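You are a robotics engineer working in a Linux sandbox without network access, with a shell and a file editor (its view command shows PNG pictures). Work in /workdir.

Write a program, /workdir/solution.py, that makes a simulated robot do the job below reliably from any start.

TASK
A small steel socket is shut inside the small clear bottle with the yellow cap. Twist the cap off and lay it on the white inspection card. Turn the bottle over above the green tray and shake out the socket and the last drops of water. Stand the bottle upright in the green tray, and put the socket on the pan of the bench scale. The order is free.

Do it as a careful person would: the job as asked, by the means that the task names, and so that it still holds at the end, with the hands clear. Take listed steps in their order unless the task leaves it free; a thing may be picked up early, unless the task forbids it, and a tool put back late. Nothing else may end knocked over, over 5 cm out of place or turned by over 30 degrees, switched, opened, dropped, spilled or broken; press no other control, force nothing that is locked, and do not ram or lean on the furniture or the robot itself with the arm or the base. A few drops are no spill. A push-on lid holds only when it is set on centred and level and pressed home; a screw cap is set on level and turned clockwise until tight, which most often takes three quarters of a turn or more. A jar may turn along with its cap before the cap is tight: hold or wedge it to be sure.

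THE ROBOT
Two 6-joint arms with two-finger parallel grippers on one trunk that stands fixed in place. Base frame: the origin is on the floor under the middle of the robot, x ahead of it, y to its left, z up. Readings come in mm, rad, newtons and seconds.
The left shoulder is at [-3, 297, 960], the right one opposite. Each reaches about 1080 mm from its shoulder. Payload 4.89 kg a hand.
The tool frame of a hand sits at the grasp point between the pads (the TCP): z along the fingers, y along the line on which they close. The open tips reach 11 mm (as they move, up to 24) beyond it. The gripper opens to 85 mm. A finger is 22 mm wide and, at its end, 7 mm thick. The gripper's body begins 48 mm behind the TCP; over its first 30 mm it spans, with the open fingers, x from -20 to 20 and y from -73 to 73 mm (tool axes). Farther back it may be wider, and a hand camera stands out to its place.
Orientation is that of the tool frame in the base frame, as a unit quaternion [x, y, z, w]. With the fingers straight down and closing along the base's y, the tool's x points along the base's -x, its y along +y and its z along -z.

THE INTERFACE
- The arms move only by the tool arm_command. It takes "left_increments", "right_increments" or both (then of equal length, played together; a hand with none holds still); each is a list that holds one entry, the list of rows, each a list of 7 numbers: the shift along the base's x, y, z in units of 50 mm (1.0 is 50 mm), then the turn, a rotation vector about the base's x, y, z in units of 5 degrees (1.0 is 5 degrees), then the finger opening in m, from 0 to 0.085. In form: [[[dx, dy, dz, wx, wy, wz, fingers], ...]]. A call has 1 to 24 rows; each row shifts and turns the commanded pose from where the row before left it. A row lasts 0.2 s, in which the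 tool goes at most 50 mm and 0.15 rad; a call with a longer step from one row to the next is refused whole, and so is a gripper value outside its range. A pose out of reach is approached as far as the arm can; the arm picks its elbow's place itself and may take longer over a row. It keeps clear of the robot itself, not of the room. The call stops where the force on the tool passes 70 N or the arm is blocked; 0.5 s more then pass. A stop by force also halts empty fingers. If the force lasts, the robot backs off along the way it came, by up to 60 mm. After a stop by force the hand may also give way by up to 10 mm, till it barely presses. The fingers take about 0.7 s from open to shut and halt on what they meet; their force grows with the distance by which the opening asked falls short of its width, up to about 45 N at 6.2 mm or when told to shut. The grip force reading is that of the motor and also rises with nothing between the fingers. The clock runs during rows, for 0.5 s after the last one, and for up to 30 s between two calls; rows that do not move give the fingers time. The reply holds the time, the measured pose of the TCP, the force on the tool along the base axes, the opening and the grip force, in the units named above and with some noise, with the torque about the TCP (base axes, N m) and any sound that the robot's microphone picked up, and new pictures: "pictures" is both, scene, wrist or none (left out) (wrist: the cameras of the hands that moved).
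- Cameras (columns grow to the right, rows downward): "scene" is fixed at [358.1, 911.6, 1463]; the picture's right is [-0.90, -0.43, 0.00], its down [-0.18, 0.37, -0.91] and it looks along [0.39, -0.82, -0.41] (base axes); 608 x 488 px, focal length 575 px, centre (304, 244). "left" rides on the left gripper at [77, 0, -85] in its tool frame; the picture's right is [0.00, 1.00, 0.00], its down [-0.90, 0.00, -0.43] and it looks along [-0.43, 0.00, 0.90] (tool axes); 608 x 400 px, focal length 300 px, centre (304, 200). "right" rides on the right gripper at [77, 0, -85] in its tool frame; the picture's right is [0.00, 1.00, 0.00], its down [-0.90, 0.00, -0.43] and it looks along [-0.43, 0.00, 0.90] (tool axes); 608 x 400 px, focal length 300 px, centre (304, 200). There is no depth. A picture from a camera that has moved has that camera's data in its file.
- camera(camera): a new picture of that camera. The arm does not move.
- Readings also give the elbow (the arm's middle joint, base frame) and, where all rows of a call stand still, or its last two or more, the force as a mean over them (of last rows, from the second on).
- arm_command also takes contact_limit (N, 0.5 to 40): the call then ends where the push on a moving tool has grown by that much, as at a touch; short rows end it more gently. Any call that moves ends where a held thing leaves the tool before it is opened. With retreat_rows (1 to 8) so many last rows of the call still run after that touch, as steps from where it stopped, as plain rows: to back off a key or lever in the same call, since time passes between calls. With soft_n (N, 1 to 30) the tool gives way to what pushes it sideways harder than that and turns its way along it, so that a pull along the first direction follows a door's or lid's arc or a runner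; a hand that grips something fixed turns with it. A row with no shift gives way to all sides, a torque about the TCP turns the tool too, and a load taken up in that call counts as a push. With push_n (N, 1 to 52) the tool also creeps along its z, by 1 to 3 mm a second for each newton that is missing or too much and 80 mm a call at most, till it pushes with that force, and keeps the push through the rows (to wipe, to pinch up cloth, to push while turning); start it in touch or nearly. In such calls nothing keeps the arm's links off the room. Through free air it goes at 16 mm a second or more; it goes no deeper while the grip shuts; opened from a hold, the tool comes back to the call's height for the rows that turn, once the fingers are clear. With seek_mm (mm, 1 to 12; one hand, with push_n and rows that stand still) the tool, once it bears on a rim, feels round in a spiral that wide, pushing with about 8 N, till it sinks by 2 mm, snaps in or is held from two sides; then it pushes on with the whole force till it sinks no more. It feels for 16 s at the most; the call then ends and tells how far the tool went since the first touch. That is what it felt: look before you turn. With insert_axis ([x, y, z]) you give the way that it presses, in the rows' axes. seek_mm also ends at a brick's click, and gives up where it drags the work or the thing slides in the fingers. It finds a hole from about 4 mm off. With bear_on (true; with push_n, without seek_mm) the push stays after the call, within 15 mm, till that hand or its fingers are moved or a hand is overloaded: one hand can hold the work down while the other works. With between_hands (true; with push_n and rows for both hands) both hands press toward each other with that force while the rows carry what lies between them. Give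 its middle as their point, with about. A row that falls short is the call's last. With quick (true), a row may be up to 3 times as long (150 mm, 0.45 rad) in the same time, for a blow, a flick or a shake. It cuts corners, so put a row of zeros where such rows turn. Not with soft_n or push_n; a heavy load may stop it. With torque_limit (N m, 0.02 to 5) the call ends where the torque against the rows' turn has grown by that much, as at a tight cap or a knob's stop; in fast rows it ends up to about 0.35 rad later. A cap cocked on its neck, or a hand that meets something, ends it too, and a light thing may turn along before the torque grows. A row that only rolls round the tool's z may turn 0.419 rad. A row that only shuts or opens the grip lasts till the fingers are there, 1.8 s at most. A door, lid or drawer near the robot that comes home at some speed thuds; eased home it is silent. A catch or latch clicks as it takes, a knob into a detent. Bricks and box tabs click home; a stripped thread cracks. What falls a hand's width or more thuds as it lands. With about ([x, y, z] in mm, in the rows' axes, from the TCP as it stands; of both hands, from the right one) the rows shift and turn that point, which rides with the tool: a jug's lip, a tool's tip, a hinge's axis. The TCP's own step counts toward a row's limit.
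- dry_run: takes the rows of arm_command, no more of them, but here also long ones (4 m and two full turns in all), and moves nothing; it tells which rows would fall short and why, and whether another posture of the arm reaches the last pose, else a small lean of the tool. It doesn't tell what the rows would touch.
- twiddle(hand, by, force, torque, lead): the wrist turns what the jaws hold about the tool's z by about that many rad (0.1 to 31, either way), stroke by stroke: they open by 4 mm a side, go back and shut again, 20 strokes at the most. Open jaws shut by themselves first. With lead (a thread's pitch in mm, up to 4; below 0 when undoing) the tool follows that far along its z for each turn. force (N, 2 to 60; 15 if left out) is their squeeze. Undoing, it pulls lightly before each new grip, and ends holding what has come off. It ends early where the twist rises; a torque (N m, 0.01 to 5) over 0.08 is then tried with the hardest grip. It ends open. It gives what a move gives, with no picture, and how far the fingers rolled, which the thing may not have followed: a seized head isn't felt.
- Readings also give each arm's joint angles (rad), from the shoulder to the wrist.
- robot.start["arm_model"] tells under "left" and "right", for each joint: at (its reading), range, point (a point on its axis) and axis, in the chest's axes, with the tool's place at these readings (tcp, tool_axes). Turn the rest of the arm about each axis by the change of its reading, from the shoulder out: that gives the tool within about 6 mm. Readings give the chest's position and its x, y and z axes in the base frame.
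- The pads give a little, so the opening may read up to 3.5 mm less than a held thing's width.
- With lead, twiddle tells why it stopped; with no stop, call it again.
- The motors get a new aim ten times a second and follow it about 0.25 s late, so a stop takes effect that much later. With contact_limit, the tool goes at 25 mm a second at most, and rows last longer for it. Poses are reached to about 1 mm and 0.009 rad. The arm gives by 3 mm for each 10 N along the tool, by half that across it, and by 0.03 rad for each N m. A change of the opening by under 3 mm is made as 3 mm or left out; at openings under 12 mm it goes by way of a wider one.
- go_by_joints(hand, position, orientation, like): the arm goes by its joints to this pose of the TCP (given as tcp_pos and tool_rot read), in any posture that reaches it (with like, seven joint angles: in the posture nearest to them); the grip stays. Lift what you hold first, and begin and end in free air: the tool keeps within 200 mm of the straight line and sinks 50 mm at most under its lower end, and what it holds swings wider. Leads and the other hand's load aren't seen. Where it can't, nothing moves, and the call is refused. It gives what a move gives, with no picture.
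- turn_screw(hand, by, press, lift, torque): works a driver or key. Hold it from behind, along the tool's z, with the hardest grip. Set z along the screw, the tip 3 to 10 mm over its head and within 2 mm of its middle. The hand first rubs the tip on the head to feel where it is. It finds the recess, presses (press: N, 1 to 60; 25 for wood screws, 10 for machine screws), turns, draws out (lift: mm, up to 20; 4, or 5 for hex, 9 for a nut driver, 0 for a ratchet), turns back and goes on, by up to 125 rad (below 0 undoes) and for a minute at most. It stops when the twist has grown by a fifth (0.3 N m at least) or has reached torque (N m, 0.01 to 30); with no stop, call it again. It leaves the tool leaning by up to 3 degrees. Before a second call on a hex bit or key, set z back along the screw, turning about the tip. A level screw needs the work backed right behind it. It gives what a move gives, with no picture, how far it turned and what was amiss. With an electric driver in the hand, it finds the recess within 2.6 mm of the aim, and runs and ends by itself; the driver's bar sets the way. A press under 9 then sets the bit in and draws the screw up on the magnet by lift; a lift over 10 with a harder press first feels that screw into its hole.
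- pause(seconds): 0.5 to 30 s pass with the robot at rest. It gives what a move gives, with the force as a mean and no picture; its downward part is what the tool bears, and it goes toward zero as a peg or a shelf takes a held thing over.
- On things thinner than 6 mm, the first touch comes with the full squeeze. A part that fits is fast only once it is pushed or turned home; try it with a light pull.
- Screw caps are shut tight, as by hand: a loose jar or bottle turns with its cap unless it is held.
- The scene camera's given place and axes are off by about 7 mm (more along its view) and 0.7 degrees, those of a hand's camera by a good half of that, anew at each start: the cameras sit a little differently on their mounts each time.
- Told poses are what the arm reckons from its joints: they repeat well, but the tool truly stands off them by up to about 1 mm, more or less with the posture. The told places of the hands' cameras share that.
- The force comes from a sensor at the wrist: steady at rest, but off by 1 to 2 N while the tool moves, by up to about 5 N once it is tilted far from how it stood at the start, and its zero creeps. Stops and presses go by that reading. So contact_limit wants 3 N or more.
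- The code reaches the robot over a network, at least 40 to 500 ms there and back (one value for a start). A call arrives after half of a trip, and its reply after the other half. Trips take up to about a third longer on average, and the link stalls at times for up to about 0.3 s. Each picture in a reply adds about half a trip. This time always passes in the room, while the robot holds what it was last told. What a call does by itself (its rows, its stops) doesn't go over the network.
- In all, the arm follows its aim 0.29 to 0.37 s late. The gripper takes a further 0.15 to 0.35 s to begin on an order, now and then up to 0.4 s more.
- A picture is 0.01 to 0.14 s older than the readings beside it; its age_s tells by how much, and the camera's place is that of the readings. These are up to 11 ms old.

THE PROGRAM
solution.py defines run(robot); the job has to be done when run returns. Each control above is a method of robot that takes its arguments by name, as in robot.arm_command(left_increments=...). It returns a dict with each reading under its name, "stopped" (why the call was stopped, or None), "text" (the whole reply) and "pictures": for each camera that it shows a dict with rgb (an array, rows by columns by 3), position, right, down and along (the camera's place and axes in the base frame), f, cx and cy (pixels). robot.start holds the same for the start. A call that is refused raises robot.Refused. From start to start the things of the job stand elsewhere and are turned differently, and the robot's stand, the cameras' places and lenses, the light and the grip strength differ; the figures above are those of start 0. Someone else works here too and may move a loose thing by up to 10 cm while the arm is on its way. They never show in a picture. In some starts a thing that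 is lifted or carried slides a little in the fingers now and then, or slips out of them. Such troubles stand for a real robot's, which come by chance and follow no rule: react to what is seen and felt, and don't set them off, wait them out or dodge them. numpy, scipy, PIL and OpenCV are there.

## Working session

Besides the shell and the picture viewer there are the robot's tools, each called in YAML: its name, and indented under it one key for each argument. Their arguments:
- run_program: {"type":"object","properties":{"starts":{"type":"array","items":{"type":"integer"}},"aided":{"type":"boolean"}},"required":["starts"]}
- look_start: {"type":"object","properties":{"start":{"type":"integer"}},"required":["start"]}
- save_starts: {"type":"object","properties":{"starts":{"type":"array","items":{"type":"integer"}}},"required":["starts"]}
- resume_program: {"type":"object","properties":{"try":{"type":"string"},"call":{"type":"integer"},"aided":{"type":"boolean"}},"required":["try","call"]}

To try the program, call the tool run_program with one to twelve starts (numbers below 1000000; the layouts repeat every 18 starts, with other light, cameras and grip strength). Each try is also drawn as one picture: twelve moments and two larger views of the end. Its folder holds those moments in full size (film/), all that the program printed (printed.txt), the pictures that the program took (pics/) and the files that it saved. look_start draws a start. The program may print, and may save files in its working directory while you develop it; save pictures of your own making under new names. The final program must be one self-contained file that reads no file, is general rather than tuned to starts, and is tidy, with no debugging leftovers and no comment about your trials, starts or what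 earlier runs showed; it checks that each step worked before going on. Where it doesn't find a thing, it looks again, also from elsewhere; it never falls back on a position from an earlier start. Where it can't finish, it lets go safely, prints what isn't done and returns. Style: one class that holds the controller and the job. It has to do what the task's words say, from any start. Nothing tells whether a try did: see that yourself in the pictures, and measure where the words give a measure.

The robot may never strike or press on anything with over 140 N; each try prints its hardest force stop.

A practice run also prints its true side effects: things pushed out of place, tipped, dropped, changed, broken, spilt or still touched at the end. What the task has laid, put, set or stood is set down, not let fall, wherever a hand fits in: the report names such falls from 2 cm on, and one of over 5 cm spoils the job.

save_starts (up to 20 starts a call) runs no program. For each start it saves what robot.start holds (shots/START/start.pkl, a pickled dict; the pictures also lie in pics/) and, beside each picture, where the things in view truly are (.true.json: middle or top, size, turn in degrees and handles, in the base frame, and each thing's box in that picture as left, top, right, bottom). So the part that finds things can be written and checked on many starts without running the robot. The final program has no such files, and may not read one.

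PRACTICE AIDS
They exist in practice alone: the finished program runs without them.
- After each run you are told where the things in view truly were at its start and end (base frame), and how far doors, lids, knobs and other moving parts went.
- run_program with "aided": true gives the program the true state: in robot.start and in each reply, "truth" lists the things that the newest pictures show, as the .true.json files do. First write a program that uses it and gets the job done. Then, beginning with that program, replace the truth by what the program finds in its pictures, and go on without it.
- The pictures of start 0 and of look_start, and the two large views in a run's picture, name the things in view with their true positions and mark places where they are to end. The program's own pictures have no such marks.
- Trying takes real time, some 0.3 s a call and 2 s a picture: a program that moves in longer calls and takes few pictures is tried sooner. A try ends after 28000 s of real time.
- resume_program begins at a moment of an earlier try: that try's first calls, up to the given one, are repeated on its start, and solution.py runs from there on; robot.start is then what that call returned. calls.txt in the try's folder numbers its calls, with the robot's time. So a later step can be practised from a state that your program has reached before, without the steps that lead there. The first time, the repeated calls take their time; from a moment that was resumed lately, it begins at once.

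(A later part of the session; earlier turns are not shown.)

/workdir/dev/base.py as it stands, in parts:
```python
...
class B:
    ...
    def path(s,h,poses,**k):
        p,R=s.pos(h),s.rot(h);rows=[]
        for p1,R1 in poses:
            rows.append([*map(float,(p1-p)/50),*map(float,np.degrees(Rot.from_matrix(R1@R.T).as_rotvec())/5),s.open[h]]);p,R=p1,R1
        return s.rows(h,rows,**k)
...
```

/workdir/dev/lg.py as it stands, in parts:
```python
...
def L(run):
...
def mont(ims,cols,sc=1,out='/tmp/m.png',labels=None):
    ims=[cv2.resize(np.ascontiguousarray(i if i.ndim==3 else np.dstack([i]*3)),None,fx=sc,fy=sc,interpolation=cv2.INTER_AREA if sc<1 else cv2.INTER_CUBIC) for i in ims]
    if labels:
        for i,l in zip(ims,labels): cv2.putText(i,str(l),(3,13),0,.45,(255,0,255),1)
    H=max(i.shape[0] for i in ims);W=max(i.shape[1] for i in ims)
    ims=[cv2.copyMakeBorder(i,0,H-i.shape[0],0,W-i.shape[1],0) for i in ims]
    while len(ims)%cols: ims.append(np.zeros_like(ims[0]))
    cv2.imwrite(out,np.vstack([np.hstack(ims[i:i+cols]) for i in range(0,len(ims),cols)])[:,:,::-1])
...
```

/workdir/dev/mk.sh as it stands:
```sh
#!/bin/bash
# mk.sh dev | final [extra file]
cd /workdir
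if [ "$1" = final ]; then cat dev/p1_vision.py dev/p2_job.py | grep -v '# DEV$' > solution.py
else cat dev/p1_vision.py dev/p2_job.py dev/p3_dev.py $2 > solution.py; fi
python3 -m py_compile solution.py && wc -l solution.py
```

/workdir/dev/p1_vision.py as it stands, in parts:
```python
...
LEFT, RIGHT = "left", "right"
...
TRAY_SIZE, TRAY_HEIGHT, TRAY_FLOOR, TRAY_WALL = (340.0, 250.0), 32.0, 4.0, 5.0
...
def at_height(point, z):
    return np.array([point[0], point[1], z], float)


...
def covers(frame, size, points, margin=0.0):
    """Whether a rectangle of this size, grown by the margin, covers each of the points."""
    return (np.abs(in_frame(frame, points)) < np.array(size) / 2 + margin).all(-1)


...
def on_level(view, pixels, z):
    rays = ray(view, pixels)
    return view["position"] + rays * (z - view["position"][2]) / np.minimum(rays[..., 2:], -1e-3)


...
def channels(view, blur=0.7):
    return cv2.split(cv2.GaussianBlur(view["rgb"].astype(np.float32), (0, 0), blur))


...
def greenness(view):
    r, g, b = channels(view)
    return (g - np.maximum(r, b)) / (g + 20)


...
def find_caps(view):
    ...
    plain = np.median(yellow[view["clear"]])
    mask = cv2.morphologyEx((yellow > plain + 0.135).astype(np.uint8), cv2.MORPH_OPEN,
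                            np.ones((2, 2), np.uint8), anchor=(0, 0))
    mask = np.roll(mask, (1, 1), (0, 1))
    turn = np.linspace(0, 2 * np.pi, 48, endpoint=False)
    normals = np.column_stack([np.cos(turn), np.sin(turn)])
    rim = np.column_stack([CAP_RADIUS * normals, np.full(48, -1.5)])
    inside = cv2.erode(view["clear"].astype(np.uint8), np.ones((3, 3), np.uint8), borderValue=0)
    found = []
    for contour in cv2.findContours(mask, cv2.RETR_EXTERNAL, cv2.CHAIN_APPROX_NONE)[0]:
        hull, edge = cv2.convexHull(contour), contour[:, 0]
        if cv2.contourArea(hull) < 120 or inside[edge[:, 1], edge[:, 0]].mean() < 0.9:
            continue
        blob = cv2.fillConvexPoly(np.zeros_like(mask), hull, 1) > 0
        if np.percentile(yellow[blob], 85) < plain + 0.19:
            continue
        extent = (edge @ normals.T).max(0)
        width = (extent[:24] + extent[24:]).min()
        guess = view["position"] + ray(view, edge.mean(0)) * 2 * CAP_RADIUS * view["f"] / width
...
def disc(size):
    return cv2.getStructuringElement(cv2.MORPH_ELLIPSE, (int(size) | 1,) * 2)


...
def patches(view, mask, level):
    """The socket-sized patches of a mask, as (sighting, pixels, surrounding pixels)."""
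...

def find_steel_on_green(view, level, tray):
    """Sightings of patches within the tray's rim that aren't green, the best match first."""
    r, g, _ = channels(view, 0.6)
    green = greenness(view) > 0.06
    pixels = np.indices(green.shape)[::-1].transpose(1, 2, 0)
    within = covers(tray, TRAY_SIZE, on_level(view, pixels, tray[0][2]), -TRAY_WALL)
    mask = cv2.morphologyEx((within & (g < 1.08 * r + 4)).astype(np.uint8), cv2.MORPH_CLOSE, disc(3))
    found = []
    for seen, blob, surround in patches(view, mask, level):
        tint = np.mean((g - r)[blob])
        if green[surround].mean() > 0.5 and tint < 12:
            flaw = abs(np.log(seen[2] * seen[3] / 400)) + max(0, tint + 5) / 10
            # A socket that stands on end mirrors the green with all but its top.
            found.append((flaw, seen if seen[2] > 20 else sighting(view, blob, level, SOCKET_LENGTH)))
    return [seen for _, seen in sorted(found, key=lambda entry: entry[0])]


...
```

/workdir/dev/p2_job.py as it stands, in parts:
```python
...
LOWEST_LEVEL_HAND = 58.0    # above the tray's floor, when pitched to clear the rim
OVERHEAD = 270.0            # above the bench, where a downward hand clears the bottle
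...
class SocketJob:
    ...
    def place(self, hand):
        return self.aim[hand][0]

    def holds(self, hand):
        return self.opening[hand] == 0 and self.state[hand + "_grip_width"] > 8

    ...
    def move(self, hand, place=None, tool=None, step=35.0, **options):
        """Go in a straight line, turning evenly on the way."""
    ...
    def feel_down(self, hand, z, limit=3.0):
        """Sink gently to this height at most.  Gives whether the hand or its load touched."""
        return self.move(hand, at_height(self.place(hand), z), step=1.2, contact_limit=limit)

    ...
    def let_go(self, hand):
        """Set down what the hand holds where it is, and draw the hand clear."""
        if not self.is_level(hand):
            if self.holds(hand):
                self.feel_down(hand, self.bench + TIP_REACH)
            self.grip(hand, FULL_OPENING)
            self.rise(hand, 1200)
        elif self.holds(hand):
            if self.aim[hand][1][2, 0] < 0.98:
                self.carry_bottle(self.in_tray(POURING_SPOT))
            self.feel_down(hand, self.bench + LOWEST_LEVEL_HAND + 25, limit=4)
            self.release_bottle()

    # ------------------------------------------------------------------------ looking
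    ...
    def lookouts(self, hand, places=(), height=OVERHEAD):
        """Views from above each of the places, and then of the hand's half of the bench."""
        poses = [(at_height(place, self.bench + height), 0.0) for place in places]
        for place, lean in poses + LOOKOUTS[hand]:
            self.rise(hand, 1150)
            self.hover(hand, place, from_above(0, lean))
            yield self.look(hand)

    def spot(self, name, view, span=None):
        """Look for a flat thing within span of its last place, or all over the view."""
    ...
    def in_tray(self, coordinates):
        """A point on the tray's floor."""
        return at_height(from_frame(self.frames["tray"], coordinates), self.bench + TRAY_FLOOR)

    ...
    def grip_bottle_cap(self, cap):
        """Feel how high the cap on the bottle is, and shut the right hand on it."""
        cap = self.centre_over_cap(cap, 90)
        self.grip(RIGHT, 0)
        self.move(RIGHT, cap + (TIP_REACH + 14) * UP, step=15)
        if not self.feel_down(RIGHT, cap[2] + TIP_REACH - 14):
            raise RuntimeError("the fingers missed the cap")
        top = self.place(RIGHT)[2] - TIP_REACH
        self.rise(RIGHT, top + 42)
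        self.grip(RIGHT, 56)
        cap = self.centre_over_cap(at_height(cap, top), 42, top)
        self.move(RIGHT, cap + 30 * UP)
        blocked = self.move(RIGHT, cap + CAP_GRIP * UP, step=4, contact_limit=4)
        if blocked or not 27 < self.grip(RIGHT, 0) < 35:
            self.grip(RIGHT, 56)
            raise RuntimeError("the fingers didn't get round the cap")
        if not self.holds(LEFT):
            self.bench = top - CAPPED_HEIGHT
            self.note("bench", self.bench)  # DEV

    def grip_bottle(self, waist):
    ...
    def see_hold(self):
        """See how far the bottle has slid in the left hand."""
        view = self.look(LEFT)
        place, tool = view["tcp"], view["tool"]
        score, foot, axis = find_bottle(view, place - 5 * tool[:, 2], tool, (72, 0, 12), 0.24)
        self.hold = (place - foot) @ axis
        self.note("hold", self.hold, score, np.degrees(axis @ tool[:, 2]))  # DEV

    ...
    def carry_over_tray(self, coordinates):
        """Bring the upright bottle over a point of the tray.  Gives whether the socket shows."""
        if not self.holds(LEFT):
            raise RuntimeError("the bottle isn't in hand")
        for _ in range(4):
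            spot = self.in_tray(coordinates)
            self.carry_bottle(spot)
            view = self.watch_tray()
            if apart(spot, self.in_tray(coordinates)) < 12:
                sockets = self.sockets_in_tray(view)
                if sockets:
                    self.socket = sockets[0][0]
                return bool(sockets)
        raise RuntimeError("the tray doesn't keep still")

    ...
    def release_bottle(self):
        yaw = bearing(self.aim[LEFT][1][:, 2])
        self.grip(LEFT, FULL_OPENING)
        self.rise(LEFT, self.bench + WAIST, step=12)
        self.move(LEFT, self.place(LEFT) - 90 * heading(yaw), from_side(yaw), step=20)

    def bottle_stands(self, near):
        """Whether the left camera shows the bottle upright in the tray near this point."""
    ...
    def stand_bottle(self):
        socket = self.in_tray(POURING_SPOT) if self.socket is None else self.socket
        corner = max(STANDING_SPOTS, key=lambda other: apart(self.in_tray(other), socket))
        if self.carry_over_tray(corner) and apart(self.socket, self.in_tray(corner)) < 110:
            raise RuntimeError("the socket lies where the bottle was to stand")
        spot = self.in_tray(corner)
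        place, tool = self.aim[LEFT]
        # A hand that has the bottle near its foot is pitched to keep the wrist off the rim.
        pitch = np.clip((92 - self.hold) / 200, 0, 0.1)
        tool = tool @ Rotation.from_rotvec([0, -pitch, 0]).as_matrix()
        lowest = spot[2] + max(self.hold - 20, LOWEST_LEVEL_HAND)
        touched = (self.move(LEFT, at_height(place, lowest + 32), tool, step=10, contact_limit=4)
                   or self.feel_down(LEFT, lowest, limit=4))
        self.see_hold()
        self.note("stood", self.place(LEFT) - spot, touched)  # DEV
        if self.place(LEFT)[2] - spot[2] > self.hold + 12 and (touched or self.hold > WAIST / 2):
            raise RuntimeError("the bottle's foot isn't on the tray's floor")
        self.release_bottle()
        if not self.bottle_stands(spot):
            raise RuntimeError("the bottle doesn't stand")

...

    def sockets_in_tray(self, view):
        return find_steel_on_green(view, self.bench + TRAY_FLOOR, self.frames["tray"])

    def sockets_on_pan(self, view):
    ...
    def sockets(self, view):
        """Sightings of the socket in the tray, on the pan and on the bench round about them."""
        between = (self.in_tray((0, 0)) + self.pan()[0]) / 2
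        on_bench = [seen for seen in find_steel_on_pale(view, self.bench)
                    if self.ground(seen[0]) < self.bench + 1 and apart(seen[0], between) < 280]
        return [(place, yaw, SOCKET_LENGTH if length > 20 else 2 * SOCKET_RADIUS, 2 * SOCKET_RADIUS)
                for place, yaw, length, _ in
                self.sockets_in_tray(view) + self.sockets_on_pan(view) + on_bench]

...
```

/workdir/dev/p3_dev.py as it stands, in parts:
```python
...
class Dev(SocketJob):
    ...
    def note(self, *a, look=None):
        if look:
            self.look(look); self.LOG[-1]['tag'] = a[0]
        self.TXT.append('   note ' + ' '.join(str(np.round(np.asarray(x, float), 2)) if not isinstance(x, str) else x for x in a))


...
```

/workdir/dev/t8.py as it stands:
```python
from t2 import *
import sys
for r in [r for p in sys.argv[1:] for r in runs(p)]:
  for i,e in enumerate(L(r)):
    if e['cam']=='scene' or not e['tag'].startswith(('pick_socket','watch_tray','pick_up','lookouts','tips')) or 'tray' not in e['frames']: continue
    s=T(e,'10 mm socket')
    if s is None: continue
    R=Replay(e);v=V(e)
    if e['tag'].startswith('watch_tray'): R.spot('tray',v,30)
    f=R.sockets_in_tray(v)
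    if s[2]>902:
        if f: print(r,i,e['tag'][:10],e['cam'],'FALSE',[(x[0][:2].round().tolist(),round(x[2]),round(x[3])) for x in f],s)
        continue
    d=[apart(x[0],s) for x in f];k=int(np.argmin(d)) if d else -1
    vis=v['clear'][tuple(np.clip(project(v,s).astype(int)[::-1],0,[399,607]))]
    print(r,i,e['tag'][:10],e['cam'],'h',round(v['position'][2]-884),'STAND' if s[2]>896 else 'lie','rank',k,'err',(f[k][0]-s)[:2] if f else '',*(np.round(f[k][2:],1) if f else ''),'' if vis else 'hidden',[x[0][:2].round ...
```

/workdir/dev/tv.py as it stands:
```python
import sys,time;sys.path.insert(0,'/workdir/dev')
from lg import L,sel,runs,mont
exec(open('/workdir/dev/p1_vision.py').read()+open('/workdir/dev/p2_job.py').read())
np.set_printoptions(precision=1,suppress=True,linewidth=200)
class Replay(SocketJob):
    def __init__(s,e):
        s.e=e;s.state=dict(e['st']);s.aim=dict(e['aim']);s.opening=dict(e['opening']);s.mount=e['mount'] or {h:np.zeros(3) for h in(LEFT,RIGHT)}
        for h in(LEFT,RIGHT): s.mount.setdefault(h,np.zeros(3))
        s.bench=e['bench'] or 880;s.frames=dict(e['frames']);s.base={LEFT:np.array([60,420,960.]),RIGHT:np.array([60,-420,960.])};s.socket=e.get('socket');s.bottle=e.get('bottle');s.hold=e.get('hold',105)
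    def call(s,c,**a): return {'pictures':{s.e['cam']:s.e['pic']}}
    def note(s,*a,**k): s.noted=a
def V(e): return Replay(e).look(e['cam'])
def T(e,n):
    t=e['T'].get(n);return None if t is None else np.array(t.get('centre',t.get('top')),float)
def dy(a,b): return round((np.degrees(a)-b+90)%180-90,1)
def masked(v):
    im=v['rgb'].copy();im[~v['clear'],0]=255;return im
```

View /tmp/m.png

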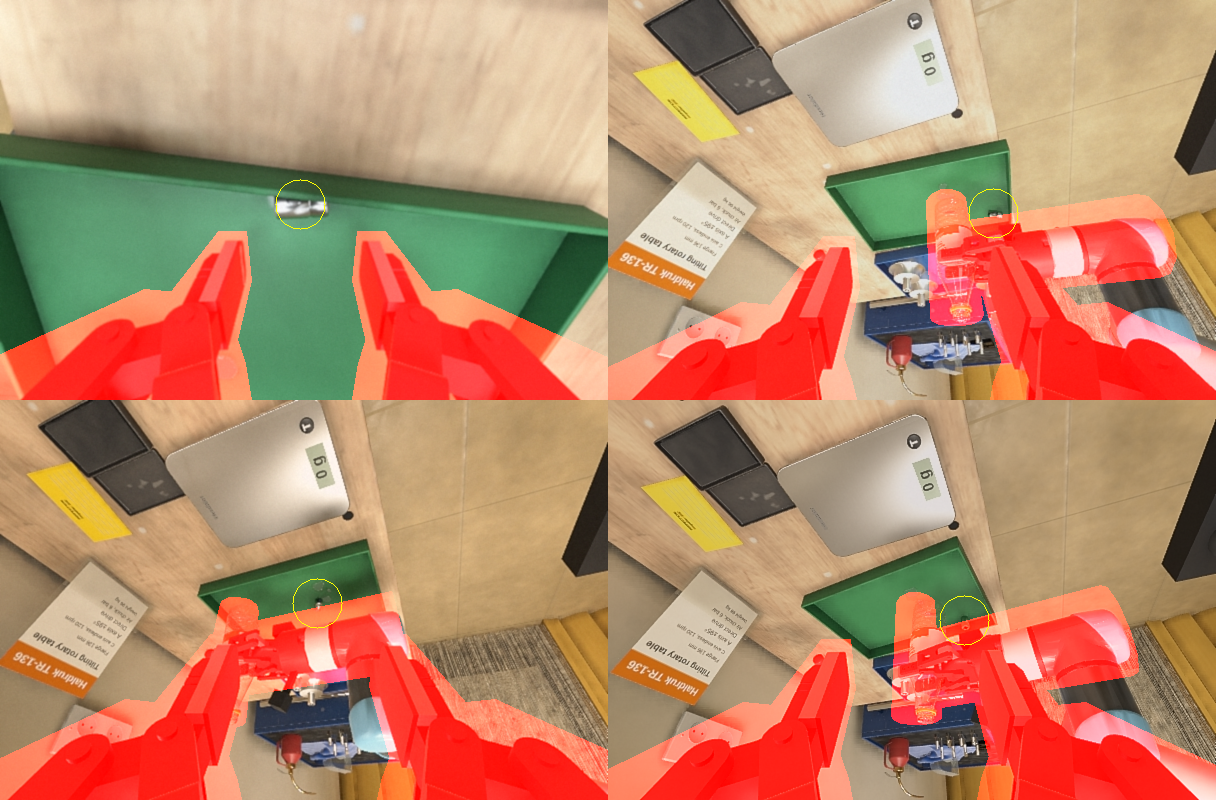

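```bash
cd /workdir/dev; cat > /tmp/a.py <<'E'
import sys;sys.path.insert(0,'/workdir/dev')
from tv import *
ims=[]
for r,i in (('012_start10',23),('012_start10',22),('012_start18',22),('012_start17',21)):
    e=L(r)[i];s=T(e,'10 mm socket');v=V(e);tray=e['frames']['tray']
    r_,g,_=channels(v,.6)
    pixels = np.indices(g.shape)[::-1].transpose(1, 2, 0)
    within = covers(tray, TRAY_SIZE, on_level(v, pixels, tray[0][2]), -TRAY_WALL)
    m=(g<1.08*r_+4)
    m2=cv2.morphologyEx((m&within).astype(np.uint8),cv2.MORPH_CLOSE,disc(3))
    print(r,i,[(x[0][0],round(x[0][2],1),round(x[0][3],1),np.mean((g-r_)[x[1]]).round(1),(greenness(v)>.06)[x[2]].mean().round(2)) for x in patches(v,m2,884)])
    ims+=[v['rgb'],np.dstack([m,within,m2>0]).astype(np.uint8)*255]
mont(ims,2,sc=.8)
E
python3 /tmp/a.py
```

```text
012_start10 23 []
012_start10 22 [(array([721.4, 378.6, 884. ]), np.float64(27.4), np.float64(9.6), np.float32(2.7), np.float64(0.91))]
012_start18 22 [(array([718.5, 431.1, 884. ]), np.float64(27.3), np.float64(23.3), np.float32(9.6), np.float64(0.76)), (array([782.7, 419. , 884. ]), np.float64(32.2), np.float64(14.5), np.float32(-8.3), np.float64(1.0))]
012_start17 21 [(array([1003.6,  221.3,  884. ]), np.float64(30.3), np.float64(14.2), np.float32(10.6), np.float64(0.58)), (array([822.6, 388.1, 884. ]), np.float64(27.5), np.float64(12.2), np.float32(-9.6), np.float64(1.0))]
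```

View /tmp/m.png

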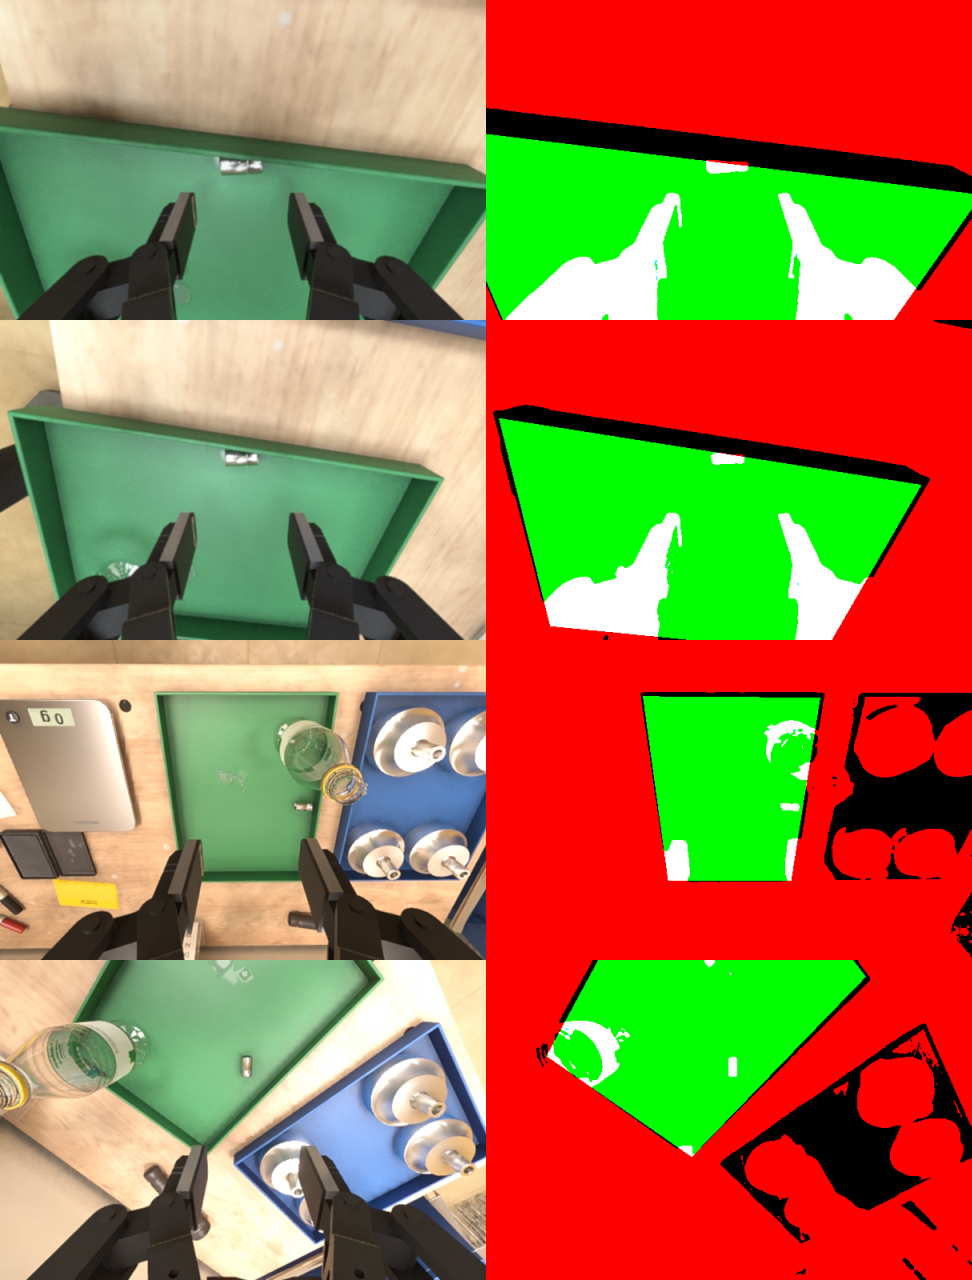

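```bash
cd /workdir/dev; python3 - <<'E'
s=open('p1_vision.py').read()
s=s.replace('''def find_steel_on_green(view, level, tray):
    """Sightings of patches within the tray's rim that aren't green, the best match first."""''','''def find_steel_on_green(view, level, tray, margin):
    """Sightings of patches that aren't green, within a margin of the tray, the best match first."""''')
s=s.replace("on_level(view, pixels, tray[0][2]), -TRAY_WALL)","on_level(view, pixels, tray[0][2]), margin)")
s=s.replace("seen if seen[2] > 20 else","seen if seen[2] > 22 else")
open('p1_vision.py','w').write(s)
s=open('p2_job.py').read()
s=s.replace('''    def sockets_in_tray(self, view):
        return find_steel_on_green(view, self.bench + TRAY_FLOOR, self.frames["tray"])
''','''    def sockets_in_tray(self, view, margin=25):
        return find_steel_on_green(view, self.bench + TRAY_FLOOR, self.frames["tray"], margin)
''')
s=s.replace("sockets = self.sockets_in_tray(view)\n","sockets = self.sockets_in_tray(view, -TRAY_WALL)\n")
s=s.replace("SOCKET_LENGTH if length > 20 else","SOCKET_LENGTH if length > 22 else")
old=s[s.index("        lowest = spot[2] + max(self.hold - 20"):s.index("        self.release_bottle()\n        if not self.bottle_stands(spot)")]
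new='''        above = at_height(place, spot[2] + max(self.hold, LOWEST_LEVEL_HAND) + 12)
        touched = (self.move(LEFT, above, tool, step=10, contact_limit=4)
                   or self.feel_down(LEFT, spot[2] + LOWEST_LEVEL_HAND, limit=4))
        self.see_hold()
        self.note("stood", self.place(LEFT) - spot, touched)  # DEV
        if touched and self.place(LEFT)[2] - spot[2] > self.hold + 12:
            self.socket = spot
            raise RuntimeError("the bottle's foot isn't on the tray's floor")
'''
s=s.replace(old,new)
s=s.replace('''        if not self.holds(LEFT):
            first = self.place(LEFT) if self.socket is None else self.socket
''','''        if not self.holds(LEFT):
            first = self.place(LEFT) if self.socket is None else self.socket
            self.spot("tray", next(self.lookouts(LEFT, [self.in_tray((-30, 0))], OVERHEAD + 30)), 130)
''')
open('p2_job.py','w').write(s)
s=open('t8.py').read()
s=s.replace("f=R.sockets_in_tray(v)","f=R.sockets_in_tray(v,-5) if e['cam']=='right' else R.sockets_in_tray(v)")
open('t8.py','w').write(s)
E
python3 t8.py 011 012 021 > /tmp/t8.txt; grep -v "lie rank 0\|hidden\|STAND rank 0" /tmp/t8.txt; grep "\[\[" /tmp/t8.txt
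```

```text
012_start13 14 watch_tray right FALSE [([947.0, 461.0], 39, 9)] [780. 294. 946.]
012_start16 21 pick_socke left h 349 lie rank 1 err [ 0.3 -0.6] 27.7 11.6  [[1007.0, 248.0]]
021_start24 66 watch_tray right h 405 lie rank -1 err   
021_start7 131 watch_tray right h 407 STAND rank -1 err   
021_start8 55 watch_tray right h 405 lie rank -1 err   
012_start16 21 pick_socke left h 349 lie rank 1 err [ 0.3 -0.6] 27.7 11.6  [[1007.0, 248.0]]
```

```bash
cd /workdir/dev; python3 - <<'E'
s=open('p1_vision.py').read()
old=s[s.index('def find_steel_on_green'):s.index('    found = []\n    for seen, blob, surround in patches(view, mask, level):\n        tint')]
new='''def within_rim(view, tray):
    """The mask of the pixels that look into the tray."""
    pixels = np.indices(view["clear"].shape)[::-1].transpose(1, 2, 0)
    return covers(tray, TRAY_SIZE, on_level(view, pixels, tray[0][2]), -TRAY_WALL)


def find_steel_on_green(view, level, region=True):
    """Sightings of patches that aren't green but are ringed by green, the best match first."""
    r, g, _ = channels(view, 0.6)
    green = greenness(view) > 0.06
    mask = cv2.morphologyEx((region & (g < 1.08 * r + 4)).astype(np.uint8), cv2.MORPH_CLOSE, disc(3))
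'''
open('p1_vision.py','w').write(s.replace(old,new))
s=open('p2_job.py').read()
s=s.replace('''    def sockets_in_tray(self, view, margin=25):
        return find_steel_on_green(view, self.bench + TRAY_FLOOR, self.frames["tray"], margin)
''','''    def sockets_in_tray(self, view):
        return [seen for seen in find_steel_on_green(view, self.bench + TRAY_FLOOR)
                if covers(self.frames["tray"], TRAY_SIZE, seen[0], 5)]
''')
s=s.replace("sockets = self.sockets_in_tray(view, -TRAY_WALL)\n","sockets = find_steel_on_green(view, spot[2], within_rim(view, self.frames[\"tray\"]))\n")
open('p2_job.py','w').write(s)
s=open('t8.py').read()
s=s.replace("R.sockets_in_tray(v,-5) if","find_steel_on_green(v,884,within_rim(v,R.frames['tray'])) if")
open('t8.py','w').write(s)
E
python3 t8.py 011 012 > /tmp/t8.txt; grep -v "lie rank 0\|hidden\|STAND rank 0" /tmp/t8.txt; grep "\[\[" /tmp/t8.txt; ./mk.sh dev; python3 -m pyflakes ../solution.py 2>&1 | head
```

```text
012_start13 14 watch_tray right FALSE [([947.0, 462.0], 39, 9)] [780. 294. 946.]
1101 solution.py
python3.13: No module named pyflakes
```

```bash
cd /workdir/dev; cat > lint.py <<'E'
import ast,symtable,builtins,sys,re
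src=open('/workdir/solution.py').read();top=symtable.symtable(src,'s','exec')
defined={s.get_name() for s in top.get_symbols() if s.is_assigned() or s.is_imported() or s.is_namespace()}
used=set()
def walk(t):
    for s in t.get_symbols():
        if s.is_referenced() and (s.is_global() or t is top): used.add(s.get_name())
        if t.get_type()=='function' and s.is_local() and s.is_assigned() and not s.is_referenced() and s.get_name()[0] not in '_.' and not any(s.get_name() in c.get_identifiers() for c in t.get_children()): print('unused local',t.get_name(),s.get_name())
    for c in t.get_children(): walk(c)
walk(top)
print('undefined',used-defined-set(dir(builtins)));print('unused',defined-used)
tr=ast.parse(src);meth={n.name for c in tr.body if isinstance(c,ast.ClassDef) for n in c.body if isinstance(n,ast.FunctionDef)}
at=[n for n in ast.walk(tr) if isinstance(n,ast.Attribute) and isinstance(n.value,ast.Name) and n.value.id=='self']
st={n.attr for n in at if isinstance(n.ctx,ast.Store)};ld={n.attr for n in at if isinstance(n.ctx,ast.Load)}
print('unknown attrs',ld-st-meth,'unused',(meth|st)-ld);print('long lines',[i+1 for i,l in enumerate(src.split('\n')) if len(l)>104][:12])
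E
python3 lint.py
```

```text
unused local __init__ chest
unused local sockets between
undefined set()
unused {'map_coordinates', 'run'}
unknown attrs set() unused {'work', '__init__'}
long lines [1061, 1062, 1063, 1070, 1076, 1084, 1085, 1091]
```

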